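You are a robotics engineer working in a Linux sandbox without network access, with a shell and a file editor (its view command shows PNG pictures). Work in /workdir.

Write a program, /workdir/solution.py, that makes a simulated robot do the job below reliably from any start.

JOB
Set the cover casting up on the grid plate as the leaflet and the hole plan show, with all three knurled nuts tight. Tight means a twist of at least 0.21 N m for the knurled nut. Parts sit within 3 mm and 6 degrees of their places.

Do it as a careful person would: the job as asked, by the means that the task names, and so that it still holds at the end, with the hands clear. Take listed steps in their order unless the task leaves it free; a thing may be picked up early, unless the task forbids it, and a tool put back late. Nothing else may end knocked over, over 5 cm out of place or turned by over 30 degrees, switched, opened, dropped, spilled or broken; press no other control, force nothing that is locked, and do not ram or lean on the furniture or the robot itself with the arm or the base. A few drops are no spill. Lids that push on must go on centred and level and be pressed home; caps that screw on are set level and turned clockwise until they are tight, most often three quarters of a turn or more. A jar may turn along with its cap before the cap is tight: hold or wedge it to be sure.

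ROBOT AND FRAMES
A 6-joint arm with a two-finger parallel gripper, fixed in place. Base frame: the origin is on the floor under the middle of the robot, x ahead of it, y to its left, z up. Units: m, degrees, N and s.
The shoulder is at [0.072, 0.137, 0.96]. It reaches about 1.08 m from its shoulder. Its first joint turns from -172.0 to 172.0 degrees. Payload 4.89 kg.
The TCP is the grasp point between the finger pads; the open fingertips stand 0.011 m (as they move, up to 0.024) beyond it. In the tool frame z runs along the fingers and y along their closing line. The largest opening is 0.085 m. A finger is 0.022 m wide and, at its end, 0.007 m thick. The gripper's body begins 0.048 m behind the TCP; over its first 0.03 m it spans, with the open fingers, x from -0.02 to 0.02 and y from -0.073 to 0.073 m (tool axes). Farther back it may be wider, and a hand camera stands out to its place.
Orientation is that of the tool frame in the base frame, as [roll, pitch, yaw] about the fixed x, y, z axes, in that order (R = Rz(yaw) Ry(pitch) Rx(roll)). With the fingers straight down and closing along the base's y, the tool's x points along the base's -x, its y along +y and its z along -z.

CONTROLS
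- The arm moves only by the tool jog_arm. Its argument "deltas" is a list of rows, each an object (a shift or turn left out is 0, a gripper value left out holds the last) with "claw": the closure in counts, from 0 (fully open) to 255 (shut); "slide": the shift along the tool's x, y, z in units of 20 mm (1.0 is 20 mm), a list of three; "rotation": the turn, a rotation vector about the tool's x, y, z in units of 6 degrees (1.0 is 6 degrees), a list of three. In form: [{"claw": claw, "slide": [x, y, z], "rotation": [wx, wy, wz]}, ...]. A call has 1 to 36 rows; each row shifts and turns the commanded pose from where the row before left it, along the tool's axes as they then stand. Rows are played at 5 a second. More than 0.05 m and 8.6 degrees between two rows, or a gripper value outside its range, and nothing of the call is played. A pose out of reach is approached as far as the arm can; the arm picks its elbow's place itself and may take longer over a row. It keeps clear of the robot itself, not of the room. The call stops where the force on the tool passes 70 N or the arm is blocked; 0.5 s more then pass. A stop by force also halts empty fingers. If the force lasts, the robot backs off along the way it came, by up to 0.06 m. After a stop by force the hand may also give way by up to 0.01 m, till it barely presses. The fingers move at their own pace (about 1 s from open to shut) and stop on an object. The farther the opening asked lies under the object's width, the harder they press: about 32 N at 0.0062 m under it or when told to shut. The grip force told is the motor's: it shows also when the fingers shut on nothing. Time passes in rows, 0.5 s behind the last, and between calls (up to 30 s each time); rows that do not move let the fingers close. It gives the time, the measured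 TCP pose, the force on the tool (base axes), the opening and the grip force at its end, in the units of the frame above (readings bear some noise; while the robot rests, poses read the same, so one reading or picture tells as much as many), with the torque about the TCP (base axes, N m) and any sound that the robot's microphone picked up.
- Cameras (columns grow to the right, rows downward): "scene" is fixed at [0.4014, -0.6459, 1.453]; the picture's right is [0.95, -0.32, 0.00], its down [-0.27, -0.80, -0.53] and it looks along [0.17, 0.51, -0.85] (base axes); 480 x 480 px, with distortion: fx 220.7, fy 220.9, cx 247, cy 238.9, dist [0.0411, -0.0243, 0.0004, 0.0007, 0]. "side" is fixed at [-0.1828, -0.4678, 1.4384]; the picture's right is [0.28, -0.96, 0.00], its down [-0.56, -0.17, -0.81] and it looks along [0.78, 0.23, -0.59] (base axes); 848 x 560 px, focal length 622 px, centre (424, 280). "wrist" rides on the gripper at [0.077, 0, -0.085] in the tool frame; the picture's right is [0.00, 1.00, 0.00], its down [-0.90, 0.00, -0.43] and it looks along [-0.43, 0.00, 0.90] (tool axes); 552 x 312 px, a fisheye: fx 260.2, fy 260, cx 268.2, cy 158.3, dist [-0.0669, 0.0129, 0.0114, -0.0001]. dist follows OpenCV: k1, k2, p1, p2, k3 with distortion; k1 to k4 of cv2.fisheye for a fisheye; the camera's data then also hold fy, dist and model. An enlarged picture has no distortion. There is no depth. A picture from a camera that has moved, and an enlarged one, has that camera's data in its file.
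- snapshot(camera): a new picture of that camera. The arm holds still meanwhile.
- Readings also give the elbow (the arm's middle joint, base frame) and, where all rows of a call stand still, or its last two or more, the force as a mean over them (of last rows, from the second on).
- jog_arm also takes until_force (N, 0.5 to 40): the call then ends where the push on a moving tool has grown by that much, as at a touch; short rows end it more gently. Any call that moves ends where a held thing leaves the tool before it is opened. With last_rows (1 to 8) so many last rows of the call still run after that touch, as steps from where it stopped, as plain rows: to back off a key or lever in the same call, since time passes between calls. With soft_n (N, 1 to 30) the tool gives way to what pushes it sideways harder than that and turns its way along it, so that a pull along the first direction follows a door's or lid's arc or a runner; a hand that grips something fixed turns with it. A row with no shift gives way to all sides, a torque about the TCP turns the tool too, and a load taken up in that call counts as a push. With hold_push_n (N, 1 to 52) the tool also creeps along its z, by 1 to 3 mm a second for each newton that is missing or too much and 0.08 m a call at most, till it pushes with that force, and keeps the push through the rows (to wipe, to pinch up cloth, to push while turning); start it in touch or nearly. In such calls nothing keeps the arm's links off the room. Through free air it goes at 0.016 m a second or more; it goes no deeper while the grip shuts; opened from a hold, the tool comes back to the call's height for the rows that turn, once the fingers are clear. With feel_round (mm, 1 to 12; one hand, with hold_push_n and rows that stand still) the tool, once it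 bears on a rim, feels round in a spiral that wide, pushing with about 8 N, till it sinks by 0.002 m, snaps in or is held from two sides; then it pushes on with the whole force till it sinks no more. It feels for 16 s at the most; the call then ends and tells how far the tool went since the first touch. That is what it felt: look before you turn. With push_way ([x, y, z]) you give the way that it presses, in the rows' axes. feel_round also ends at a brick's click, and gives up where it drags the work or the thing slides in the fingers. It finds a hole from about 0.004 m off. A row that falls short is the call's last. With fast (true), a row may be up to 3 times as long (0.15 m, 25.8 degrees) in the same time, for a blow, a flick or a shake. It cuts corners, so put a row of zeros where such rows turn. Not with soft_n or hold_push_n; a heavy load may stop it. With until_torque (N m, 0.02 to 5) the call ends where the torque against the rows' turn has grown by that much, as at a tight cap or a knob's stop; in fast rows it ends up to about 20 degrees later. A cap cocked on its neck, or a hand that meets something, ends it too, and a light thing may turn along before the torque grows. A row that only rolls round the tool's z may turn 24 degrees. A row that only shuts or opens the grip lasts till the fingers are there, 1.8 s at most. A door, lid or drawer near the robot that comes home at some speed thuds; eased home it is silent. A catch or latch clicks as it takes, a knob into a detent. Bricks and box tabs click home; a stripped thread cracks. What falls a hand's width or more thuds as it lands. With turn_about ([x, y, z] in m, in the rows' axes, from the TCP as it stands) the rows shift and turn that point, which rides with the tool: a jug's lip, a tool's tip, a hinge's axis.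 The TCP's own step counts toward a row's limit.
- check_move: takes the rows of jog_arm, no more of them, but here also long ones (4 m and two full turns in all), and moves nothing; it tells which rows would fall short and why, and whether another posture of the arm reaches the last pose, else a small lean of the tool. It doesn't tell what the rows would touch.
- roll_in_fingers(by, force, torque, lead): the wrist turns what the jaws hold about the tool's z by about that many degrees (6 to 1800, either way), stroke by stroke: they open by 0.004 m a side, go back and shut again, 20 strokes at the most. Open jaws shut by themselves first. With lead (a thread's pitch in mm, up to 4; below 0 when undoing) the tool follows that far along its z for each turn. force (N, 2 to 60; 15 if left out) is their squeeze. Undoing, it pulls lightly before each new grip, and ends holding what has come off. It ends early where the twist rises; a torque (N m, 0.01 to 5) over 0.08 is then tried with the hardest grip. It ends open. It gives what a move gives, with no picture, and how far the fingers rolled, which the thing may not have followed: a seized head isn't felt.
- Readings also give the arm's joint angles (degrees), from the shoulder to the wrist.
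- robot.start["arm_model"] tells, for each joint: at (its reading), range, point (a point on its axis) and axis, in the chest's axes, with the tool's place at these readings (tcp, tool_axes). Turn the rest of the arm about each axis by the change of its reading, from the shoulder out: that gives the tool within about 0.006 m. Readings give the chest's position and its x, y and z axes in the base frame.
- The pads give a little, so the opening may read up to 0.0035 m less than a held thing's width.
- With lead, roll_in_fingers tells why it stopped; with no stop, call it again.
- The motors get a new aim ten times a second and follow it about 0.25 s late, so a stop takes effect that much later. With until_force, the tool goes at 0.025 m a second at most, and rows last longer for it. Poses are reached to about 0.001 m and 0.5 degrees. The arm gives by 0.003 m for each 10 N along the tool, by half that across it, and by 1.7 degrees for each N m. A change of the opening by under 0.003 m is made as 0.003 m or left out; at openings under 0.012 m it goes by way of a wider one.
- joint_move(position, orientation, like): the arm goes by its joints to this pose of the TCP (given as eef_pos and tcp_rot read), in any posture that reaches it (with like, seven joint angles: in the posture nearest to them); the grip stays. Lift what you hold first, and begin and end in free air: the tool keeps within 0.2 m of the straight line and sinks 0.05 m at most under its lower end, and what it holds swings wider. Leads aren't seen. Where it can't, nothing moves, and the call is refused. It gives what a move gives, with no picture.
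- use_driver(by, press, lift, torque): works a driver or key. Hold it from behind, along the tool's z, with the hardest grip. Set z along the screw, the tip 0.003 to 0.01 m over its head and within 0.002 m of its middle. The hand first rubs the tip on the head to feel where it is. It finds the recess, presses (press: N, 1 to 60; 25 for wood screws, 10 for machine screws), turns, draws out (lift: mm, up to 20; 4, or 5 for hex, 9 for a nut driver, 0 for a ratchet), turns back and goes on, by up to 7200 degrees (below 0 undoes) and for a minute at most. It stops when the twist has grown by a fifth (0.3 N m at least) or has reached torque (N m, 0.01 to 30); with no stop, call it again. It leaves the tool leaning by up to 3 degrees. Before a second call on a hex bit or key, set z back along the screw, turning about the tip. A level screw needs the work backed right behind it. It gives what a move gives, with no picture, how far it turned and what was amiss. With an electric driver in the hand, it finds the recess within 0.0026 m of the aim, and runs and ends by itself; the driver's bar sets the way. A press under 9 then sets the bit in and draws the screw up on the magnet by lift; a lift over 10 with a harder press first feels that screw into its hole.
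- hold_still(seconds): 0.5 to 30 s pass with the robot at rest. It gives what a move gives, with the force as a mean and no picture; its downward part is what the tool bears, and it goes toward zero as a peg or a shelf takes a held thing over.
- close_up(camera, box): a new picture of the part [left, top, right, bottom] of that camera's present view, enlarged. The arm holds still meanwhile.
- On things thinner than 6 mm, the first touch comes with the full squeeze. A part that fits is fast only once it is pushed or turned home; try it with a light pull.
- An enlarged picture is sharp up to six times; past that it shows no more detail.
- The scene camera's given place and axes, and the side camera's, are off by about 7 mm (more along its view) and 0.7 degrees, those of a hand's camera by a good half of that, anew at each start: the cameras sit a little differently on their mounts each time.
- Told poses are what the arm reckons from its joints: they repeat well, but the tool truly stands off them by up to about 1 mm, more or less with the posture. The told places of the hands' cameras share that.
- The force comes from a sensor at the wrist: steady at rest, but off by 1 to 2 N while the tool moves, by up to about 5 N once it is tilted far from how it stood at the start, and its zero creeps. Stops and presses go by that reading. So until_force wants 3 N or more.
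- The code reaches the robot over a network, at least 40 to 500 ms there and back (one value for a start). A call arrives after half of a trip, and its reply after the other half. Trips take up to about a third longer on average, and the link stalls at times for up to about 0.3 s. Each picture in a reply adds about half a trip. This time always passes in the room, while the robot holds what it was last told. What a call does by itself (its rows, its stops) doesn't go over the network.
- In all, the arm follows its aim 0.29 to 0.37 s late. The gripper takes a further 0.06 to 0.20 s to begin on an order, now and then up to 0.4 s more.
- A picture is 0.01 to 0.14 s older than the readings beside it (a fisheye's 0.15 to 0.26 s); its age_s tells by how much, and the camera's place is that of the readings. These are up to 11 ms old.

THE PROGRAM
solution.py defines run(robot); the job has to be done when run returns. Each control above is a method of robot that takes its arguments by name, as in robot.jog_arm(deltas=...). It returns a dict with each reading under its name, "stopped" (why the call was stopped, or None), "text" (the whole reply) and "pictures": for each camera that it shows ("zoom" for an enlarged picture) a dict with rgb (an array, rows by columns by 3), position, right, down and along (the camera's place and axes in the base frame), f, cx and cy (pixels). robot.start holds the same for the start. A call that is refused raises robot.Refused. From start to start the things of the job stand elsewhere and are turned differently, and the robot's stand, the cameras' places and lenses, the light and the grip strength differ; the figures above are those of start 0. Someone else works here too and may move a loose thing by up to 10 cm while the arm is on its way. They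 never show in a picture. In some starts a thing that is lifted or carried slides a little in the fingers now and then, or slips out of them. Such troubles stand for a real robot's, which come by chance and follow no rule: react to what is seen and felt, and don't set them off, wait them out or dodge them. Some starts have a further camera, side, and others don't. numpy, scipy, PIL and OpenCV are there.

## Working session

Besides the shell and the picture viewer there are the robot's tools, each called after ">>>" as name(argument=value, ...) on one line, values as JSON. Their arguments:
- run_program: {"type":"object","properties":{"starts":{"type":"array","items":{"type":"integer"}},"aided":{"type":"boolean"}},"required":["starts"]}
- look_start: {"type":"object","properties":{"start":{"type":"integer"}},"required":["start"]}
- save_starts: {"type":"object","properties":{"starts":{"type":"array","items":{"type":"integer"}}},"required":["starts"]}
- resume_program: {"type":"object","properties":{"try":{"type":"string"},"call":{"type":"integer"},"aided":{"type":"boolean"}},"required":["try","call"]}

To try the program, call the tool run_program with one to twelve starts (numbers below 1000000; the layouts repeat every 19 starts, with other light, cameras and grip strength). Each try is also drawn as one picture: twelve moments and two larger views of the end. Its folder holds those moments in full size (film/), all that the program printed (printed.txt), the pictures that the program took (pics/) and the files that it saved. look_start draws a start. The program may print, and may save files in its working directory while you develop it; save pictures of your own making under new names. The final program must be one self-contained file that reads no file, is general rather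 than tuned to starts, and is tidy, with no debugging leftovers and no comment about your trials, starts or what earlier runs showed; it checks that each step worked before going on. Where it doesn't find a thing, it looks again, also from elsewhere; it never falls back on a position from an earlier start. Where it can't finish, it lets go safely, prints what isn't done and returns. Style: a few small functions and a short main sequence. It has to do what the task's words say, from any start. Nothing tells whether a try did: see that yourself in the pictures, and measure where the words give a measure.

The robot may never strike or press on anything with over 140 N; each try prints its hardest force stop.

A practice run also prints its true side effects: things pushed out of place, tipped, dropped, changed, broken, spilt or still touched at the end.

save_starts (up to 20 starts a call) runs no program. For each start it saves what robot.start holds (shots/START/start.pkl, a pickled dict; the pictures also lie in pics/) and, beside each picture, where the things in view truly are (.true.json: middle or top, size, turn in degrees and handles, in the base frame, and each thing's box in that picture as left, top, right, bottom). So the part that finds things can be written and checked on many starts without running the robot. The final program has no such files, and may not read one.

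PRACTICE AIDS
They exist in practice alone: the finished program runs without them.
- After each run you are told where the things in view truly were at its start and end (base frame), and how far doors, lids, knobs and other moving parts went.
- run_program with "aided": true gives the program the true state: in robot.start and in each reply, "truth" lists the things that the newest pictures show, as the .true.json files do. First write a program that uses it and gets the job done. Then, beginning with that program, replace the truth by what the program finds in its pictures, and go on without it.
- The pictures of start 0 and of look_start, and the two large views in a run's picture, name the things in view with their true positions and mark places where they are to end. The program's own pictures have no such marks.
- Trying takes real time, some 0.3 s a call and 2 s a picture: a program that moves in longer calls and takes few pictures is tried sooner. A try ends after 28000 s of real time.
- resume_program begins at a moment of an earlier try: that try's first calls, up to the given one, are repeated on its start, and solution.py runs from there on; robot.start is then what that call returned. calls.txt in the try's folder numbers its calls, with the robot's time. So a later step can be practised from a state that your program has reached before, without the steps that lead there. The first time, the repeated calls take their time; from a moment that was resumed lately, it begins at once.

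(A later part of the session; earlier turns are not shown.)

```bash
cd /workdir/dev; cat p1_geometry.py p2_shapes.py p3_arm.py
```

```text
"""Sets the cover casting up on the grid plate, as the set-up sheet and the hole plan show.

Everything is found with the wrist camera, by fitting the parts' known shapes to its pictures.
Poses are 4x4 matrices in the base frame; lengths are in metres and angles in degrees.
"""
from dataclasses import dataclass, field
from functools import cached_property
from itertools import product

import cv2
import numpy as np
from scipy.optimize import least_squares
from scipy.spatial import ConvexHull, cKDTree
from scipy.spatial.transform import Rotation

MM = 0.001
UP = np.array([0.0, 0.0, 1.0])


class Trouble(Exception):
    """A step did not work out."""


# ---------------------------------------------------------------- poses

def frame(rotation=np.eye(3), position=(0, 0, 0)):
    pose = np.eye(4)
    pose[:3, :3], pose[:3, 3] = rotation, position
    return pose


def shift(x=0.0, y=0.0, z=0.0):
    return frame(position=(x, y, z))


def turn(x=0.0, y=0.0, z=0.0):
    return frame(Rotation.from_rotvec([x, y, z], degrees=True).as_matrix())


def nudge(step):
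    """The pose of a small step: three shifts in mm and a rotation vector in degrees."""
    return shift(*np.multiply(step[:3], MM)) @ turn(*step[3:6])


def inverse(pose):
    return frame(pose[:3, :3].T, -pose[:3, :3].T @ pose[:3, 3])


def apply(pose, points):
    return np.asarray(points) @ pose[:3, :3].T + pose[:3, 3]


def raised(pose, height):
    return shift(z=height) @ pose


def unit(vectors):
    return vectors / (np.linalg.norm(vectors, axis=-1, keepdims=True) + 1e-12)


def rotation_vector(pose):
    return Rotation.from_matrix(pose[:3, :3]).as_rotvec(degrees=True)


def heading(vector):
    return np.degrees(np.arctan2(vector[1], vector[0]))


def angle(a, b):
    return np.degrees(np.arccos(np.clip(unit(np.asarray(a)) @ unit(np.asarray(b)), -1, 1)))


def wrapped(degrees):
    return (degrees + 180) % 360 - 180


def alike(a, b, distance, degrees):
    return np.linalg.norm((a - b)[:3, 3]) < distance and np.linalg.norm(rotation_vector(inverse(a) @ b)) < degrees


def fingers_down(yaw):
    """The tool pointing down, with its camera looking out along the given heading."""
    return turn(z=yaw) @ turn(y=180)


# ---------------------------------------------------------------- shapes (given in mm)

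def ring(radius, z, x=0, y=0):
    steps = np.radians(np.arange(0, 360, 10))
    return np.column_stack([x + radius * np.cos(steps), y + radius * np.sin(steps), np.full(36, z)]) * MM


def lathe(*profile, x=0, y=0):
    """A convex turned piece, from (height, radius) pairs."""
    return np.vstack([ring(radius, z, x, y) for z, radius in profile])


def block(xs, ys, zs):
    return np.array(list(product(xs, ys, zs))) * MM


@dataclass
class Shape:
    """What a thing looks like and the room it takes, as convex pieces."""
    colour: str
    pieces: list                                 # of that colour
    blinds: list = field(default_factory=list)   # of other looks, hiding some of the outline
    bulk: list = field(default_factory=list)     # only in the way
    holes: list = field(default_factory=list)    # rims, open upward

    @cached_property
    def solids(self):
        return [piece for piece in self.pieces + self.blinds + self.bulk if np.ptp(piece, axis=0).min() > 0]

    @cached_property
    def corners(self):
        return np.vstack(self.solids)

    @cached_property
    def middle(self):
        return (self.corners.min(0) + self.corners.max(0)) / 2

    @cached_property
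    def radius(self):
        return np.linalg.norm(self.corners - self.middle, axis=1).max()

    @cached_property
    def faces(self):
        return [ConvexHull(piece).equations for piece in self.solids]

    @cached_property
    def skin(self):
        """Points all over the surface, for clearance checks."""
        clouds = []
        for piece in self.solids:
            cell = np.clip(np.ptp(piece, axis=0).max() / 50, 2.5 * MM, 8 * MM)
            for a, b, c in piece[ConvexHull(piece).simplices]:
                shares = np.linspace(0, 1, int(np.linalg.norm([b - a, c - a, c - b], axis=1).max() / cell * 1.5) + 2)
                s, t = (grid.reshape(-1, 1) for grid in np.meshgrid(shares, shares))
                points = a + s * (1 - t) * (b - a) + s * t * (c - a)
                clouds.append((np.round(points / cell), points))
        cells, points = (np.vstack(column) for column in zip(*clouds))
        outermost = np.argsort(-np.linalg.norm(points - self.middle, axis=1))
        return points[outermost][np.unique(cells[outermost], axis=0, return_index=True)[1]]


PITCH = 40
PLATE_HEIGHT = 22 * MM
STUDS = ("B1", "F1", "D4")
HOLES = [column + row for column in "ABCDEFG" for row in "12345" if column + row not in STUDS]


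def grid_place(name):
    """Where a hole of the plan lies on the plate, in mm."""
    return dict(x=(ord(name[0]) - ord("D")) * PITCH, y=(int(name[1]) - 3) * PITCH)


def card(width):
    """A card that leans back over its foot."""
    face, foot = (np.vstack([block((-width / 2, width / 2), (y,), (z,)) for y, z in ((0, 0), end)])
                  for end in ((150, 260), (190, 0)))
    return Shape("pale", [np.vstack([face, face + [0, MM, 0]]), foot], bulk=[np.vstack([face, foot])])


def rounded_square(half, corner, *heights):
    centres = product((corner - half, half - corner), repeat=2)
    return np.vstack([ring(corner, z, x, y) for x, y in centres for z in heights])


SPIGOT = lathe((0, 4.6), (1.5, 5.5), (12, 5.5))
BALL = lathe(*[(45 - 8 * np.cos(a), 8 * np.sin(a)) for a in np.radians(np.arange(10, 180, 20))])
RIB = np.vstack([block((19,), (-2, 2), (10, 25)), block((42,), (-2, 2), (10,))])
SHAPES = {
    "plate": Shape("pale", [], holes=[ring(6, 0, **grid_place(name)) for name in HOLES],
                   bulk=[block((-145, 145), (-105, 105), (-22, 0))]
                   + [block((145 * side, 166 * side), (-11, 11), (-22, -17)) for side in (-1, 1)]
                   + [lathe((-17, 5), (-14, 5), x=156 * side) for side in (-1, 1)]
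                   + [lathe((0, 7.5), (6, 7.5), **grid_place(name)) for name in STUDS]
                   + [lathe((0, 4), (58, 4), **grid_place(name)) for name in STUDS]),
    "sheet": card(420),
    "plan": card(300),
    "rack": Shape("pale", [block((-80, 80), (-85, 85), (18,))], bulk=[block((-80, 80), (-85, 85), (0, 18))]),
    "holder": Shape("navy", [block((-70, 70), (-22, 22), (0, 3)), block((-68, 68), (-7, 7), (3, 12))]),
    "casting": Shape("pale", [rounded_square(53, 9, 10)],
                     bulk=[rounded_square(53, 9, 0, 10), lathe((10, 20), (32, 20))] + [apply(turn(z=yaw), RIB) for yaw in (45, 180, 270)],
                     holes=[ring(5.8, 10, -40, 40), ring(5.8, 10, 40, 0), ring(13, 32)]),
    "washer": Shape("pale", [ring(11.7, 7)], bulk=[lathe((0, 12), (7, 12))], holes=[ring(5.25, 7)]),
    "clamp": Shape("dark", [np.vstack([block((-51, 26), (-11, 11), (0, 12)), block((47,), (-11, 11), (0, 5))])],
                   holes=[ring(4.8, 12), ring(4.6, 12, x=-40)]),
    "nut": Shape("brass", [lathe((0, 9), (5, 9)), lathe((5, 14.4), (18, 14.4))], holes=[ring(4.3, 18)]),
    "button": Shape("dark", [SPIGOT, lathe((12, 9.5), (12.5, 10), (31, 10), (32, 9))]),
    "dowel": Shape("brass", [SPIGOT, lathe((12, 8.5), (12.5, 9), (27.5, 9), (28, 8.5)), lathe((28, 5), (41, 5), (47, 2.3))]),
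    "heel": Shape("blue", [SPIGOT, lathe((12, 8.5), (12.5, 9), (41.5, 9), (42, 8.5)), lathe((42, 3.5), (45.5, 3.5), (48, 2))]),
    "ball": Shape("red", [SPIGOT, lathe((12, 8.5), (12.5, 9), (26, 9), (29.5, 3.5)), lathe((29, 3.5), (38, 3.5))], blinds=[BALL]),
}


def tip_depth(opening):
    """How far the fingertips stand beyond the TCP."""
    return np.sqrt(0.057 ** 2 - (opening / 2 - 0.005) ** 2) - 0.0328


def hand_boxes(opening):
    """The hand as boxes [low corner, high corner] in the tool frame; the camera comes last."""
    half, tip = opening / 2 / MM, tip_depth(opening) / MM
    finger = [((-11, half, tip - 38), (11, half + 7.5, tip)),
              ((-8, half, tip - 38), (8, half + 13.5, tip - 4)),
              ((-14, half, tip - 55), (14, half + 32, tip - 37)),
              ((-20, half * 0.6, -92), (20, max(half + 32, 66), tip - 50))]
    mirrored = [((x0, -y1, z0), (x1, -y0, z1)) for (x0, y0, z0), (x1, y1, z1) in finger]
    body = [((-20, -42, -92), (20, 42, -48)), ((-38, -38, -200), (38, 38, -88)),
            ((-57, -16, -122), (-30, 16, -78)), ((30, -14, -125), (99, 14, -78))]
    return np.array(finger + mirrored + body) * MM


# ---------------------------------------------------------------- the arm

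class Arm:
    """Straight moves to absolute poses, and what the arm can reach."""

    def __init__(self, robot):
        self.robot, self.reading = robot, robot.start
        model = robot.start["arm_model"]
        points = np.array(model["point"]) + robot.start["chest position"]
        across = np.array(model["axis"][1])
        self.shoulder = points[0]
        self.side_step = (points[5] - points[0]) @ across
        self.links = [np.linalg.norm(np.cross(points[b] - points[a], across)) for a, b in ((1, 3), (3, 4))]
        self.wrist_link = np.linalg.norm(np.cross(points[6] - points[5], model["axis"][6]))
        self.hand_length = (np.array(model["tcp"]) - model["point"][5]) @ np.array(model["axis"][6])

    @property
    def pose(self):
        rotation = Rotation.from_euler("xyz", self.reading["tcp_rot"], degrees=True)
        return frame(rotation.as_matrix(), self.reading["eef_pos"])

    @property
    def opening(self):
        return self.reading["gripper_width"]

    @property
    def gripping(self):
        return self.reading["grip_force"] > 5 and self.opening > 0.008

    def posture(self, pose):
        """The base and tool joint angles and the places of the wrist's joints; None out of reach."""
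        outer = pose[:3, 3] - self.hand_length * pose[:3, 2]
        radius = np.linalg.norm((outer - self.shoulder)[:2])
        if radius < 2 * self.side_step:
            return None
        base = heading(outer - self.shoulder) - np.degrees(np.arcsin(self.side_step / radius))
        ahead, across = turn(z=base)[:3, :2].T
        link = np.cross(pose[:3, 2], across)
        if np.linalg.norm(link) < 0.4:
            return None
        link = unit(link)
        inner = outer - self.wrist_link * link
        span = inner - self.shoulder - self.side_step * across
        roll = heading([-link @ pose[:3, 0], link @ pose[:3, 1]])
        if span @ ahead < 0.24 or np.linalg.norm(span) > sum(self.links) - 0.015:
            return None
        return base, roll, np.array([outer, inner, inner - self.side_step * across])

    def reaches(self, pose):
        posture = self.posture(pose)
        return posture is not None and abs(posture[1]) < 165

    def within_reach(self, pose):
        """The pose, drawn toward the arm's working range if it lies outside."""
        for _ in range(40):
            if self.posture(pose) is None:
                out = (pose[:3, 3] - self.shoulder)[:2]
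                pose = shift(*unit(out) * np.sign(0.6 - np.linalg.norm(out)) * 0.01) @ pose
        return pose

    def lean_and_yaw(self, pose):
        """Splits a pose into its lean from upright and a yaw that the tool's joint can follow."""
        lean = unit(np.cross(-UP, pose[:3, 2])) * angle(-UP, pose[:3, 2])
        yaw = heading(-(turn(*-lean) @ pose)[:3, 0])
        bearing = heading(pose[:3, 3] - self.shoulder)
        base, roll = (self.posture(pose) or (bearing - 12, wrapped(bearing - 12 - yaw)))[:2]
        return np.r_[lean, base - roll + wrapped(yaw - base + roll)]

    def path(self, poses, stride=0.045):
        """The poses, with as many between them as the rows of a move need."""
        path = [poses[0]]
        for start, goal in zip(poses, poses[1:]):
            way, a, b = (goal - start)[:3, 3], self.lean_and_yaw(start), self.lean_and_yaw(goal)
            swing = np.linalg.norm(b[:3] - a[:3]) + abs(b[3] - a[3])
            count = int(max(np.linalg.norm(way) / stride, swing / 8)) + 1
            for share in np.arange(1, count + 1) / count:
                mix = a + share * (b - a)
                path.append(shift(*start[:3, 3] + share * way) @ turn(*mix[:3]) @ fingers_down(mix[3]))
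        return path

    def rows(self, poses, stride):
        path = self.path([self.pose, *poses], stride)
        steps = [inverse(a) @ b for a, b in zip(path, path[1:])]
        return [{"slide": (step[:3, 3] / 0.02).tolist(), "rotation": (rotation_vector(step) / 6).tolist()} for step in steps]

    def jog(self, rows, **options):
        """Plays the rows, and tells why they were stopped, if they were."""
        for first in range(0, len(rows), 36):
            self.reading = self.robot.jog_arm(deltas=rows[first:first + 36], **options)
            if self.reading["stopped"]:
                return self.reading["stopped"]
        return None

    def move(self, *poses, stride=0.045, opening=None):
        """Moves through free air by way of the poses, and comes to rest at the last."""
        rows = self.rows(poses, stride) + [{"slide": [0, 0, 0]}] * 2
        if opening is not None:
            rows[0]["claw"] = claw_counts(opening)
        stopped = self.jog(rows)
        if stopped or not alike(self.pose, poses[-1], 0.015, 4):
            raise Trouble(stopped or "a move fell short")

    def feel_to(self, pose, force, stride=1.5 * MM):
        """Moves slowly toward the pose; tells whether a touch ended the move."""
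        return self.jog(self.rows([pose], stride) + [{"slide": [0, 0, 0]}] * 2, until_force=force) is not None

    def roll(self, **options):
        self.reading = self.robot.roll_in_fingers(**options)
        return self.reading["stopped"]

    def set_opening(self, opening):
        self.jog([{"claw": claw_counts(opening)}])


def claw_counts(opening):
    return int(np.interp(opening, [0, 0.0103, 0.0423, 0.0644, 0.085], [255, 224, 128, 64, 0]))
```

```bash
cd /workdir/dev; cat p4_view.py p5_fit.py p6_plate.py
```

```text
# ---------------------------------------------------------------- pictures

class View:
    """An undistorted picture of the wrist camera, with the place it was taken from."""

    def __init__(self, picture, eye):
        self.raw, self.eye, self.f = picture["rgb"], eye, picture["f"]
        self.centre = np.array([picture["cx"], picture["cy"]]) - 0.5
        self.told = camera_pose(picture)
        self.hand, self.opening = self.told @ inverse(eye.mount), eye.arm.opening

    @property
    def pose(self):
        return self.told @ self.eye.correction

    def project(self, points, pose=None):
        pose = self.pose if pose is None else pose
        local = (points - pose[:3, 3]) @ pose[:3, :3]
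        return self.f * local[..., :2] / np.maximum(local[..., 2:], 0.01) + self.centre

    def at_height(self, pixels, height):
        """Where the rays of the pixels meet a level plane."""
        flat = (np.asarray(pixels, float) - self.centre) / self.f
        rays = np.concatenate([flat, np.ones_like(flat[..., :1])], -1) @ self.pose[:3, :3].T
        return self.pose[:3, 3] + rays * (height - self.pose[2, 3]) / np.minimum(rays[..., 2:], -0.02)

    def pixel_size(self, point):
        return max((point - self.pose[:3, 3]) @ self.pose[:3, 2], 0.05) / self.f

    def shows(self, points, against_hand=False):
        """Which points are in the picture and not behind the hand (nor before it, if so asked)."""
        pixels = self.project(points)
        inside = ((pixels > 3) & (pixels < np.array(self.raw.shape[1::-1]) - 4)).all(-1)
        to_hand = inverse(self.hand)
        origin = apply(to_hand, self.pose[:3, 3])
        rays = apply(to_hand, points)[..., None, None, :] - origin + 1e-9
        cuts = (hand_boxes(self.opening)[:-1] - origin) / rays
        enter, leave = cuts.min(-2).max(-1), cuts.max(-2).min(-1)
        return inside & ~((enter < leave) & (enter > 0) & ((enter < 0.98) | against_hand)).any(-1)

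    def cover(self, pieces, margin=1):
        """A mask of the pixels that these convex pieces take."""
        mask = np.zeros(self.raw.shape[:2], np.uint8)
        for piece in pieces:
            cv2.fillConvexPoly(mask, cv2.convexHull(np.round(self.project(piece)).astype(np.int32)), 1)
        return cv2.dilate(mask, np.ones((2 * margin + 1,) * 2, np.uint8)).astype(np.float32)

    @cached_property
    def clear(self):
        """1 where the picture shows the room, 0 where it shows the hand."""
        boxes = hand_boxes(self.opening)[:9]
        return 1 - self.cover([apply(self.hand, list(product(*box.T))) for box in boxes], 3)

    @cached_property
    def rgb(self):
        return cv2.GaussianBlur(self.raw.astype(np.float32), None, 0.7) * self.eye.balance

    @cached_property
    def grey(self):
        return self.rgb.mean(2)

    @cached_property
    def colours(self):
        """For each colour of the job's things, how much each pixel looks like it (0 to 1)."""
        red, green, blue = np.log(self.rgb + 10).transpose(2, 0, 1)
        warm, gold, cold = red - green, green - blue, blue - red
        neutral = ramp(abs(cold), 0.27, 0.13) * ramp(abs(gold - warm), 0.25, 0.15)
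        wood = ramp(abs(cold + 0.36), 0.2, 0.13) * ramp(abs(gold - warm), 0.18, 0.1) * ramp(self.grey, 35, 50)
        plenty = (wood > 0.5).mean() > 0.08
        level = np.median(self.grey[wood > 0.5]) if plenty else 0.5 * np.percentile(self.grey, 80)
        bright = ramp(self.grey / level, 0.95, 1.25)
        black = ramp(self.grey / level, 0.5, 0.3) * ramp(abs(gold - warm), 0.25, 0.15) * ramp(cold, 0.27, 0.13)
        return {"wood": wood, "pale": neutral * bright, "dark": np.maximum(neutral * (1 - bright), black),
                "brass": ramp(gold - warm, 0.1, 0.26) * ramp(-cold, 0.05, 0.2), "red": ramp(warm - gold, 0.2, 0.5),
                "blue": ramp(cold, -0.05, 0.25) * ramp(-warm, 0.0, 0.14),
                "navy": ramp(cold, 0.05, 0.25) * ramp(-warm, 0.25, 0.15)}


def ramp(values, none, full):
    return np.clip((values - none) / (full - none), 0, 1)


def camera_pose(picture):
    axes = np.column_stack([picture["right"], picture["down"], picture["along"]])
    return frame(Rotation.from_matrix(axes).as_matrix(), picture["position"])


def sample(image, pixels, outside=0.0):
    """The image's values at an array of pixel places."""
    flat = np.clip(pixels, -9, 9999).reshape(-1, 2).astype(np.float32)
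    padded = np.concatenate([flat, np.zeros((-len(flat) % 512, 2), np.float32)]).reshape(-1, 512, 2)
    values = cv2.remap(image, padded, None, cv2.INTER_LINEAR, borderValue=(outside,) * 4)
    return values.reshape(-1, *image.shape[2:])[:len(flat)].reshape(pixels.shape[:-1] + image.shape[2:])


class Eye:
    """The wrist camera: how it sits on the hand, and enlarged pictures of places in the room."""

    def __init__(self, arm):
        self.arm, self.lens = arm, arm.robot.start["pictures"]["wrist"]
        self.mount = inverse(arm.pose) @ camera_pose(self.lens)
        self.correction = np.eye(4)
        self.balance = np.ones(3, np.float32)

    def shoot(self, point, radius):
        """A picture of about that radius round the point."""
        local = apply(inverse(self.arm.pose @ self.mount), point)
        off_axis = np.radians(angle(local, UP))
        spread = off_axis * (1 + self.lens["dist"][0] * off_axis ** 2)
        middle = self.lens["f"] * spread * unit(local[:2]) + [self.lens["cx"], self.lens["cy"]]
        half = self.lens["f"] * np.arctan(radius / np.linalg.norm(local)) * 0.95
        size = np.array(self.lens["rgb"].shape[1::-1])
        low, high = np.clip(middle - half, 0, size - 40), np.clip(middle + half, 40, size)
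        reply = self.arm.robot.close_up(camera="wrist", box=[int(edge) for edge in (*low, *high)])
        return View(reply["pictures"]["zoom"], self)

    def aimed(self, point, distance, attitude):
        """The tool pose of that attitude which has the point on the camera's axis."""
        seen = apply(attitude @ self.mount, [0, 0, distance]) - attitude[:3, 3]
        return frame(attitude[:3, :3], point - seen)


# ---------------------------------------------------------------- fitting shapes to pictures

def rim(points, view, spacing):
    """Evenly spread points of a convex piece's outline, their outward normals in the picture, and its polygon."""
    pixels = view.project(points)
    order = cv2.convexHull(pixels.astype(np.float32), returnPoints=False).ravel()
    order = np.append(order, order[0])
    sides = np.diff(pixels[order], axis=0)
    walked = np.append(0, np.cumsum(np.linalg.norm(sides, axis=1)))
    stops = np.linspace(0, walked[-1], int(np.clip(walked[-1] / spacing, 12, 150)), endpoint=False) + 1e-6
    normals = unit(sides)[:, ::-1] * [1, -1]
    spread = np.column_stack([np.interp(stops, walked, axis) for axis in points[order].T])
    side = np.clip(np.searchsorted(walked, stops) - 1, 0, len(sides) - 1)
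    return spread, normals[side], (normals, (normals * pixels[order[:-1]]).sum(1))


def outline(shape, pose, view, spacing=1.5 * MM):
    """The edges of a shape: points, their normals in the picture, and which are rims of holes."""
    size = view.pixel_size(apply(pose, shape.middle))
    spacing = max(spacing / size, 2)
    solids = [rim(apply(pose, piece), view, spacing) for piece in shape.pieces + shape.blinds]
    found = []
    for points, normals, own in solids[:len(shape.pieces)]:
        probes = view.project(points) + normals * (0.5 + 0.5 * MM / size)
        free = np.ones(len(points), bool)
        for _, _, polygon in solids:
            free &= (probes @ polygon[0].T > polygon[1]).any(1)
        found.append((points[free], normals[free], np.zeros(free.sum(), bool)))
    if angle(pose[:3, 2], view.pose[:3, 3] - pose[:3, 3]) < 70:
        for points, normals, _ in (rim(apply(pose, hole), view, spacing) for hole in shape.holes):
            found.append((points, -normals, np.ones(len(points), bool)))
    if not found:
        return np.zeros((0, 3)), np.zeros((0, 2)), np.zeros(0, bool)
    return [np.concatenate(column) for column in zip(*found)]


@dataclass
class Edges:
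    """Points of a shape (in its own frame) and the picture's edges that were found for them."""
    view: View
    points: np.ndarray
    normals: np.ndarray
    pixels: np.ndarray
    noise: float
    sought: int

    def misses(self, pose, camera=None):
        gaps = self.view.project(apply(pose, self.points), camera) - self.pixels
        return (gaps * self.normals).sum(1) / self.noise


def find_edges(shape, pose, view, search):
    """Looks across the outline for the step from the shape's colour to something else."""
    points, normals, is_hole = outline(shape, pose, view)
    shown = view.shows(points, against_hand=shape.colour == "dark")
    points, normals, is_hole = points[shown], normals[shown], is_hole[shown]
    size = view.pixel_size(apply(pose, shape.middle))
    reach, gap = int(search / size + 2.5), int(max(1.1 * MM / size, 2))
    pixels = view.project(points)
    if len(points) == 0:
        return Edges(view, points, normals, pixels, 1.0, 0)
    lines = pixels[:, None] + np.arange(-reach - gap, reach + gap + 1)[:, None] * normals[:, None]
    rgb, like = sample(view.rgb, lines), sample(view.colours[shape.colour], lines)
    step = (rgb[:, :-2] - rgb[:, 2:])[:, gap - 1:gap + 2 * reach]
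    into_hole = np.maximum(step.mean(2), 0) * np.sqrt(3)
    trust = np.clip(2 * (like[:, :-2 * gap] - like[:, 2 * gap:]), 0.4 * like[:, :-2 * gap] * (shape.colour == "pale"), 1)
    off_shape = np.linalg.norm(step, axis=2) * trust
    strength = np.where(is_hole[:, None], into_hole, off_shape)
    strength *= np.exp(-0.5 * (np.arange(-reach, reach + 1) / reach) ** 2)
    best = strength[:, 1:-1].argmax(1) + 1
    before, peak, after = (strength[np.arange(len(best)), best + k] for k in (-1, 0, 1))
    good = (peak > 5) & (peak >= before) & (peak >= after)
    offset = best - reach + 0.5 * (after - before) / np.maximum(2 * peak - before - after, 1e-6)
    return Edges(view, apply(inverse(pose), points[good]), normals[good], (pixels + offset[:, None] * normals)[good],
                 0.35 + 0.1 * MM / size, len(points))


def robust_step(misses, step, slack, spread, worth=40):
    """The step that explains the edges best, with outliers set aside and slack as its prior."""
    for _ in range(4):
        errors = misses(step)
        slopes = np.column_stack([(misses(step + 0.01 * axis) - errors) / 0.01 for axis in np.eye(len(step))])
        weights = min(1, worth / max(len(errors), 1)) / (1 + (errors / spread) ** 2)
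        normal = slopes.T @ (slopes * weights[:, None]) + np.diag(1 / slack ** 2)
        step = step - np.linalg.solve(normal, slopes.T @ (errors * weights) + step / slack ** 2)
    return step


def fit(shape, pose, views, slack, search=4 * MM, axes=np.eye(4)):
    """Refines a pose; slack is how far it may be off (mm, degrees) along and about the given axes.

    Returns the pose and the share of its outline that the pictures bear out.
    """
    pivot = frame(axes[:3, :3], apply(pose, shape.middle))
    rest = inverse(pivot) @ pose
    step, slack = np.zeros(6), np.array(slack, float)
    for reach, spread in ((search, 8), (search * 0.7, 5), (search * 0.4, 3), (1 * MM, 1.5), (0.7 * MM, 1.5)):
        edges = [find_edges(shape, pivot @ nudge(step) @ rest, view, reach) for view in views]

        def misses(trial):
            return np.concatenate([edge.misses(pivot @ nudge(trial) @ rest) for edge in edges])

        step = robust_step(misses, step, slack, spread)
    return pivot @ nudge(step) @ rest, (abs(misses(step)) < 3).sum() / max(sum(edge.sought for edge in edges), 20)


def match(shape, pose, views, images, cell, span):
    """Slides a shape over a level grid of places; gives the best likeness (0 to 1) and its pose."""
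    steps = np.arange(-span, span + 1) * cell
    offsets = np.array([(x, y, 0) for x in steps for y in steps])
    contrast, seen, full = np.zeros(len(offsets)), np.zeros(len(offsets)), 1
    for view, like in zip(views, images):
        points, normals, is_hole = outline(shape, pose, view, spacing=shape.radius / 6)
        points, normals = points[~is_hole], normals[~is_hole] * cell / view.pixel_size(apply(pose, shape.middle))
        if len(points) == 0 or not view.shows(np.vstack([points + corner for corner in offsets[[0, span, -1]]])).any():
            continue
        pixels = view.project(points + offsets[:, None])
        clear = sample(view.clear, pixels)
        for depth in (0.75, 2):
            contrast += (clear * (sample(like, pixels - depth * normals) - sample(like, pixels + depth * normals))).sum(1) / 2
        seen, full = seen + clear.sum(1), max(full, len(points))
    scores = contrast / np.maximum(seen, 0.7 * full)
    return scores.max(), shift(*offsets[scores.argmax()]) @ pose


# ---------------------------------------------------------------- the plate, and the camera's seat on the hand

USUAL_BENCH = 0.74


def level_grid(centre, cell, columns, rows):
    """A grid of points in the xy plane of a pose."""
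    xs, ys = (np.arange(-count, count + 1) * cell for count in (columns, rows))
    return apply(centre, np.stack(np.broadcast_arrays(xs[None], ys[:, None], 0.0), -1))


def dark_spots(view, height):
    """The places of hole-sized dark spots on a level plane."""
    plane = level_grid(shift(*view.at_height(view.centre, height)), 2 * MM, 300, 300)
    flat = sample(view.grey, view.project(plane))
    around = cv2.medianBlur(np.minimum(flat, 255).astype(np.uint8), 13) + np.float32(8)
    darkness = 1 - cv2.GaussianBlur(flat, None, 1.2) / around
    return plane[(darkness == cv2.dilate(darkness, np.ones((9, 9)))) & (darkness > 0.25) & (around > 70)]


def plate_in(view):
    """The rough pose of the grid plate, or of the plate turned about, if the view shows its holes."""
    spots = dark_spots(view, USUAL_BENCH + PLATE_HEIGHT)
    tree, pattern = cKDTree(spots), np.array([hole.mean(0) for hole in SHAPES["plate"].holes])
    best, most = None, 22
    for a, b in tree.query_pairs(2.3 * PITCH * MM):
        for way in (spots[b] - spots[a], spots[a] - spots[b]):
            scale = np.linalg.norm(way) / (2 * PITCH * MM)
            if scale < 0.85:
                continue
            middle, origin = (spots[a] + spots[b]) / 2, view.pose[:3, 3]
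            gaps, _ = tree.query(apply(shift(*middle) @ turn(z=heading(way)), pattern * scale))
            count = np.exp(-(gaps / 0.008) ** 2).sum()
            if count > most:
                best, most = shift(*origin + (middle - origin) / scale) @ turn(z=heading(way)), count
    return best


def plate_fitted(view):
    """The pose of the plate from one close view; the studs tell which way round it lies."""
    rough = plate_in(view)
    if rough is None:
        return None
    fits = [fit(SHAPES["plate"], rough @ turn(z=half), [view], (5, 5, 10, 0.5, 0.5, 3), 5 * MM) for half in (0, 180)]
    pose, quality = max(fits, key=lambda result: result[1])
    return pose if quality > 0.6 else None


def find_plate(arm, eye):
    """Looks round from above until the plate is seen, then from close by."""
    base = arm.posture(arm.pose)[0]
    for radius, bearing in product((0.5, 0.65), sorted([base, -80, -45, -10, 25, 60], key=lambda b: abs(b - base))):
        pose = shift(*arm.shoulder[:2]) @ turn(z=bearing) @ shift(radius, arm.side_step, USUAL_BENCH + 0.38) @ fingers_down(0)
        arm.move(pose)
        rough = plate_in(eye.shoot(apply(pose @ eye.mount, [0, 0, 0.5]), 0.45))
        if rough is not None:
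            ahead = rough[:3, 1] * np.sign(rough[:3, 1] @ (rough[:3, 3] - arm.shoulder))
            arm.move(arm.within_reach(eye.aimed(rough[:3, 3], 0.33, fingers_down(heading(ahead)))))
            plate = plate_fitted(eye.shoot(rough[:3, 3], 0.18))
            if plate is not None:
                return plate
    raise Trouble("the grid plate was not found")


def solve_mount(eye, plate, views):
    """Finds the camera's true seat and the plate's pose from views of its holes."""
    step, slack = np.zeros(12), np.array([9, 9, 9, 0.1, 0.1, 3] + [4, 4, 4, 0.5, 0.5, 0.5])
    plate = shift(*plate[:3, 3]) @ turn(z=heading(plate[:3, 0]))
    own = [fit(SHAPES["plate"], plate, [view], (9, 9, 9, 0.5, 0.5, 1), 6 * MM)[0] for view in views]
    edges = [find_edges(SHAPES["plate"], pose, view, 1 * MM) for pose, view in zip(own, views)]

    def misses(trial):
        return np.concatenate([edge.misses(plate @ nudge(trial), edge.view.told @ nudge(trial[6:])) for edge in edges])

    for spread in (30, 5, 2):
        step = robust_step(misses, step, slack, spread, worth=2000)
    if np.median(abs(misses(step))) > 1.5:
        raise Trouble("the views of the plate do not agree")
    eye.correction = nudge(step[6:])
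    return plate @ nudge(step)


def set_white(eye, view, plate):
    """Takes the bare plate for grey."""
    colours = sample(view.raw.astype(np.float32), view.project(level_grid(plate, 5 * MM, 26, 18))).reshape(-1, 3)
    colours = colours[(colours.min(1) > 90) & (colours.max(1) < 248)]
    if len(colours) > 50:
        eye.balance = np.median(colours.mean(1, keepdims=True) / colours, axis=0)
```

```bash
cd /workdir/dev; cat p7_bench.py p8_grips.py
```

```text
# ---------------------------------------------------------------- what stands on the bench

FURNITURE = {"sheet": 1, "plan": 1, "rack": 1, "holder": 1}
PARTS = {"casting": 1, "washer": 3, "clamp": 3, "nut": 3, "heel": 3, "dowel": 2, "ball": 1, "button": 3}
CARDS = ("sheet", "plan")
PEGS = ("button", "dowel", "heel", "ball")
ROUND = PEGS + ("washer", "nut")


@dataclass(eq=False)
class Thing:
    kind: str
    pose: np.ndarray
    loose: bool = False

    @property
    def shape(self):
        return SHAPES[self.kind]

    @property
    def middle(self):
        return apply(self.pose, self.shape.middle)

    @property
    def lying(self):
        return abs(self.pose[2, 2]) < 0.7

    @property
    def solids(self):
        return [apply(self.pose, piece) for piece in self.shape.solids]

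    @property
    def skin(self):
        return apply(self.pose, self.shape.skin)

    def depth_of(self, points):
        """How deep the deepest of the points lies inside this thing; below 0 if all are outside."""
        local = apply(inverse(self.pose), points)
        return max(-(local @ faces[:, :3].T + faces[:, 3]).max(1).min() for faces in self.shape.faces)


def rest_attitudes(kind):
    """The ways in which a thing may lie on a level face."""
    if kind in PEGS:
        return [np.eye(4)] + [turn(z=yaw) @ turn(y=90) for yaw in range(0, 360, 20)]
    yaws = {"sheet": range(-40, 41, 5), "plan": range(-40, 41, 5), "rack": range(0, 180, 10),
            "casting": range(0, 90, 10), "holder": range(0, 180, 10), "clamp": range(0, 180, 10)}
    return [turn(z=yaw) for yaw in yaws.get(kind, [0])]


def refit(kind, pose, views):
    """Fits a resting thing to the views, leaving it only the freedom that it has."""
    if kind in CARDS:
        return fit(SHAPES[kind], pose, views, (20, 20, 0.1, 0.1, 0.1, 5), 12 * MM)
    if kind in PEGS and abs(pose[2, 2]) < 0.7:
        return fit(SHAPES[kind], pose, views, (5, 5, 1.5 if len(views) > 1 else 0.3, 3, 3, 10))
    return fit(SHAPES[kind], pose, views, (5, 5, 0.3, 0.1, 0.1, 0.1 if kind in ROUND else 8))


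def right_way_round(kind, pose, views):
    """Fits a thing that was matched by its outline; the holes tell which way round it lies."""
    middle = shift(*SHAPES[kind].middle[:2])
    ways = {"casting": (0, 90, 180, 270), "clamp": (0, 180)}.get(kind, [0])
    return max((refit(kind, pose @ middle @ turn(z=way) @ inverse(middle), views) for way in ways), key=lambda result: result[1])


class Bench:
    """The things that have been found, and the search for the others."""

    def __init__(self, plate):
        self.plate, self.height = plate, plate[2, 3] - PLATE_HEIGHT
        self.things = [Thing("plate", plate)]
        self.failures = []   # tool poses at which something went wrong
        self.top = self.grid = None

    def supports(self, point):
        """The heights of the faces that may carry a thing at this point."""
        skin = np.vstack([thing.skin for thing in self.things if not thing.loose and thing.kind not in CARDS])
        tops = skin[np.linalg.norm((skin - point)[:, :2], axis=1) < 6 * MM, 2]
        return {self.height, tops.max(initial=self.height)}

    def resting(self, kind, attitude, point, floor):
        """The pose of a thing that rests on that floor with its middle over the point."""
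        shape, turned = SHAPES[kind], frame(self.plate[:3, :3]) @ attitude
        lowest = apply(turned, shape.corners)[:, 2].min()
        return shift(*(point - apply(turned, shape.middle))[:2], floor - lowest) @ turned

    def has_room(self, thing, overlap=3 * MM):
        return all(other.depth_of(thing.skin) < overlap for other in self.things if other is not thing)

    def unexplained(self, view, colour):
        """How much each pixel has that colour, though no known thing accounts for it."""
        known = [thing for thing in self.things if thing.shape.colour == colour or thing.kind in CARDS]
        return view.colours[colour] * (1 - view.cover([solid for thing in known for solid in thing.solids]))

    def mosaic(self, views, images, height):
        """The images laid over each other on a plane at that height over the bench, and its points."""
        grid = level_grid(raised(self.plate, height - PLATE_HEIGHT), 2 * MM, 320, 150)
        total, seen = 0, 0
        for view, image in zip(views, images):
            pixels = view.project(grid)
            total, seen = total + sample(image * view.clear, pixels), seen + sample(view.clear, pixels)
        return total / np.maximum(seen, 1), grid

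    def find_top(self, views):
        """Marks the bench's top, as far as the views show its wood."""
        wood, self.grid = self.mosaic(views, [view.colours["wood"] for view in views], 0)
        points = cv2.findNonZero(cv2.erode(np.uint8(wood > 0.6), np.ones((9, 9))))
        self.top = cv2.fillConvexPoly(np.zeros(wood.shape, np.uint8), cv2.convexHull(points), 1)

    def seeds(self, kind, views, images):
        """Places on the bench where the images show a patch that may be such a thing."""
        if kind in CARDS:
            return apply(self.plate, [(x, 0.28, 0) for x in (-0.3, -0.1, 0.1, 0.3)])
        likeness, grid = self.mosaic(views, images, 15 * MM)
        width = np.ptp(SHAPES[kind].corners, axis=0)[:2].min() / (2 * MM)
        likeness = cv2.GaussianBlur(likeness, None, width / 3.5) * self.top
        window = np.ones((int(SHAPES[kind].radius / (3 * MM)) | 1,) * 2)
        peaks = (likeness == cv2.dilate(likeness, window)) & (likeness > 0.2)
        return grid[peaks][np.argsort(-likeness[peaks])[:12]]

    def candidate(self, kind, seed, views, images):
        """The likeliest such thing near the seed for which there is room, with the quality of its fit."""
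        shape = SHAPES[kind]
        cell = np.clip(shape.radius / 18, 2 * MM, 10 * MM)
        span = {"sheet": 10, "plan": 10, "clamp": 14, "holder": 14}.get(kind, 5)
        floors = self.supports(seed) if kind in PARTS else [self.height]
        matches = [match(shape, self.resting(kind, attitude, seed, floor), views, images, cell, span)
                   for attitude, floor in product(rest_attitudes(kind), floors)]
        fits = [right_way_round(kind, pose, views) for score, pose in sorted(matches, key=lambda m: -m[0])[:3] if score > 0.2]
        return [(Thing(kind, pose, kind in PARTS), quality) for pose, quality in fits]

    def find(self, kind, count, views):
        """Adds up to that many things of a kind that the views show."""
        shape = SHAPES[kind]
        images = [self.unexplained(view, shape.colour) for view in views]
        found = [pair for seed in self.seeds(kind, views, images) for pair in self.candidate(kind, seed, views, images)]
        for _ in range(count):
            found = [(thing, quality) for thing, quality in found if kind in CARDS or self.has_room(thing)]
            cell = np.clip(shape.radius / 25, 1.5 * MM, 10 * MM)
            scores = [quality * match(shape, thing.pose, views, images, cell, 0)[0] for thing, quality in found]
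            if max(scores, default=0) < 0.15:
                return
            self.things.append(found[np.argmax(scores)][0])
            self.things[-1].info = (max(scores), found[np.argmax(scores)][1], [round(max([s for s, (t, _) in zip(scores, found) if np.linalg.norm(t.middle - self.things[-1].middle) > 0.012], default=0), 2)])
            images = [self.unexplained(view, shape.colour) for view in views]

    def take_stock(self, views):
        """Finds the loose parts anew, and any fixed thing that is still unknown."""
        self.things = [thing for thing in self.things if not thing.loose]
        self.find_top(views)
        for kind, count in {**FURNITURE, **PARTS}.items():
            missing = count - sum(thing.kind == kind for thing in self.things)
            if missing:
                self.find(kind, missing, views)

    def loose(self, kind=None):
        return [thing for thing in self.things if thing.loose and kind in (None, thing.kind)]

    def open_spots(self, thing):
        """Poses for a thing, lying as it does, on the roomiest parts of the bench."""
        inland = cv2.distanceTransform(np.pad(self.top, 1), cv2.DIST_L2, 5)[1:-1:5, 1:-1:5].ravel() * 2 * MM
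        points = self.grid[::5, ::5].reshape(-1, 3)
        others = np.vstack([other.skin for other in self.things if other is not thing])
        room = np.minimum(cKDTree(others[:, :2]).query(points[:, :2])[0], inland - 0.01)
        worth = np.minimum(room, thing.shape.radius + 0.04) - 0.03 * np.linalg.norm(points - self.plate[:3, 3], axis=1)
        level = turn(y=90) if thing.lying else np.eye(4)
        for _ in range(4):
            best = worth.argmax()
            if room[best] > thing.shape.radius + 0.005:
                yaws = [0] if thing.kind in ROUND and not thing.lying else (270, 90, 240, 300, 60, 120, 0, 180, 210, 330, 30, 150)
                yield from (self.resting(thing.kind, turn(z=yaw) @ level, points[best], self.height) for yaw in yaws)
            worth[np.linalg.norm(points - points[best], axis=1) < 0.1] = -1

    def plate_seen(self, view):
        """The plate's pose as this view has it, from the holes that nothing hides."""
        hidden = view.cover([solid for thing in self.things[1:] for solid in thing.solids], 3)
        holes = [hole for hole in SHAPES["plate"].holes if not sample(hidden, view.project(apply(self.plate, hole))).any()]
        return fit(Shape("pale", [], bulk=SHAPES["plate"].bulk, holes=holes), self.plate, [view], (2, 2, 0.2, 0.02, 0.02, 0.1), 3 * MM)


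# ---------------------------------------------------------------- choosing grips

PLAY = 7 * MM          # how much wider than a part the fingers open
PEG_BODIES = {"button": (20, 32), "dowel": (18, 28), "heel": (18, 42), "ball": (18, 26)}   # width and top, in mm


@dataclass
class Grip:
    pose: np.ndarray   # of the tool, in the part's frame
    width: float
    cost: float


def pinch(place, yaw, lean, width, cost=0.0):
    """A grip with the middle of the fingertips' edge at that place."""
    pose = place @ fingers_down(yaw) @ turn(y=lean) @ shift(z=-tip_depth(width * MM))
    return Grip(pose, width * MM, cost + abs(lean) / 20)


def upright_grips(kind):
    """The grips by which a part can be set down upright."""
    def over(lowest, lean, x=0):
        return shift(x * MM, 0, (lowest + 11 * np.sin(np.radians(abs(lean)))) * MM)

    if kind in PEGS:
        width, top = PEG_BODIES[kind]
        lows = {15: 0.5, max(top - 20, 15): 0, max(top - 8, 15): 1.5 if top < 40 else 0.5}
        steep = [pinch(over(low, lean), 0, lean, width, cost) for low, cost in lows.items() for lean in (0, -12, 12, -24, 24)
                 if over(low, lean)[2, 3] < (top - 5) * MM]
        return steep + [pinch(over(max(top - 24, 14), lean, np.sign(lean) * back), 0, lean, width)
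                        for size, back in ((35, 2.5), (45, 1), (55, 0)) for lean in (-size, size)]
    if kind == "clamp":
        return [pinch(over(2, lean, x), yaw, lean, 22, abs(x) / 20)
                for x, yaw, lean in product((0, -15, 12, -30), (0, 180), (0, -15, 15, -25))]
    if kind == "casting":
        return [pinch(over(14, lean), yaw, lean, 40) for yaw, lean in product((45, 225), (0, -15, 15, -25))]
    return [pinch(over(6, 0), 0, 0, 29)] if kind == "nut" else [pinch(over(1.8, 0), 0, 0, 24)]


def shifting_grips(thing):
    """The grips by which a part can be moved to another spot as it lies."""
    if thing.lying:
        width, top = PEG_BODIES[thing.kind]
        length = thing.shape.corners[:, 2].max() / MM
        across = [pinch(shift(z=along * MM) @ turn(y=-90) @ shift(z=-bite * MM), yaw, lean, width, 6 - bite)
                  for along, yaw, (lean, bite) in product((top - 4, 19, 14), (0, 180), ((0, 6), (0, 3), (-20, 3)))]
        endwise = [pinch(shift(z=length / 2 * MM) @ turn(y=-90) @ shift(y=side * MM, z=-bite * MM) @ turn(y=tilt),
                         yaw, 0, length, 7 - bite + (abs(side) + abs(tilt)) / 4)
                   for side, yaw, (bite, tilt) in product((0, -4, 4, -6.5, 6.5), (90, 270), ((6, 0), (3, 0), (3, -6), (3, 6)))]
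        return across + endwise
    leaning = {"nut": (8, 29), "washer": (5, 24)}
    if thing.kind in leaning:
        height, width = leaning[thing.kind]
        return upright_grips(thing.kind) + [pinch(shift(z=height * MM), 0, lean, width) for lean in (-15, -25)]
    return upright_grips(thing.kind)


class Room:
    """How near the hand comes to what stands on the bench."""

    def __init__(self, arm, bench, without=None):
        self.arm, self.floor, self.failures = arm, bench.height, bench.failures
        points = np.vstack([thing.skin for thing in bench.things if thing is not without])
        self.points = points[np.argsort(points[:, 2])]
        self.tree = cKDTree(self.points)

    def clearance(self, pose, opening, enough=8 * MM):
        """The least gap, counted up to enough; the bulk of the hand is given a wider berth than the fingers."""
        if not self.arm.reaches(pose):
            return -1.0
        least = min(enough, self.tree.query(self.arm.posture(pose)[2])[0].min() - 0.085)
        near = self.points[np.sort(self.tree.query_ball_point(apply(pose, [0, 0, -0.07]), 0.15)).astype(int)]
        local = apply(inverse(pose), near)
        for low, high in hand_boxes(opening):
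            berth, lowest = 4 * MM * (high[2] < 0), apply(pose, list(product(*zip(low, high))))[:, 2].min()
            above = local[np.searchsorted(near[:, 2], lowest - enough - berth):]
            gaps = np.linalg.norm(np.maximum(np.maximum(low - above, above - high), 0), axis=1)
            least = min(least, gaps.min(initial=1) - berth, lowest - self.floor - berth)
            if least < 0.8 * MM:
                break
        return least

    def best_spin(self, kind, pose, grip):
        """The least costly tool pose for that grip on a part; a round part may be taken from any side."""
        best = np.inf, None
        spins = range(0, 360, 15) if kind in ROUND else [0]
        for tool in (pose @ turn(z=spin) @ grip.pose for spin in spins):
            if abs(tool[2, 1]) < 0.2 and tool[2, 2] < -0.5 and self.arm.reaches(tool):
                cost = abs(self.arm.posture(tool)[1]) / 150 + 3 * sum(alike(tool, failed, 0.01, 25) for failed in self.failures)
                sunk = tool @ shift(z=tip_depth(grip.width) - tip_depth(grip.width + PLAY))
                gap = self.clearance(sunk, grip.width + PLAY) if cost < best[0] else 0
                if gap > 0.8 * MM and all(self.clearance(raised(tool, z), grip.width + PLAY) > 0.8 * MM for z in (0.03, 0.14)):
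                    best = min(best, (cost + 6 * MM / gap - 0.75, tool), key=lambda option: option[0])
        return best


@dataclass
class Plan:
    thing: Thing
    grip: Grip
    take: np.ndarray   # the tool's poses
    put: np.ndarray
    cost: float


def plan_move(arm, bench, thing, goal, grips, origin=None):
    """The best grip that leaves room for the hand both at the thing and at its goal, or None."""
    room, best = Room(arm, bench, without=thing), None
    for grip in sorted(grips, key=lambda grip: grip.cost):
        if best and best.cost <= grip.cost + 0.5:
            break
        take_cost, take = room.best_spin(thing.kind, thing.pose if origin is None else origin, grip)
        put_cost, put = room.best_spin(thing.kind, goal, grip) if take is not None else (0, None)
        if put is not None and (best is None or grip.cost + take_cost + put_cost < best.cost):
            best = Plan(thing, grip, take, put, grip.cost + take_cost + put_cost)
    return best


def plan_shift(arm, bench, thing, serves=lambda pose: True):
    """A plan to move a thing to an open spot that serves, or None."""
    room = Room(arm, bench, without=thing)
    grips = [grip for grip in shifting_grips(thing) if room.best_spin(thing.kind, thing.pose, grip)[1] is not None]
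    for spot in bench.open_spots(thing) if grips else []:
        plan = plan_move(arm, bench, thing, spot, grips)
        if plan and serves(spot):
            return plan
    return None


def plan_room(arm, bench, kind, goal):
    """For a part that no grip brings to its goal: a plan to lay it down handily, or to move a neighbour away."""
    for wanted in bench.loose(kind):
        plan = plan_shift(arm, bench, wanted, lambda spot: plan_move(arm, bench, wanted, goal, upright_grips(kind), spot))
        if plan:
            return plan
    places = [thing.middle for thing in bench.loose(kind)] + [goal[:3, 3]]
    gaps = {thing: cKDTree(thing.skin).query(places)[0].min() for thing in bench.loose() if thing.kind != kind}
    plans = (plan_shift(arm, bench, thing) for thing in sorted(gaps, key=gaps.get) if gaps[thing] < 0.06)
    return next(filter(None, plans), None)
```

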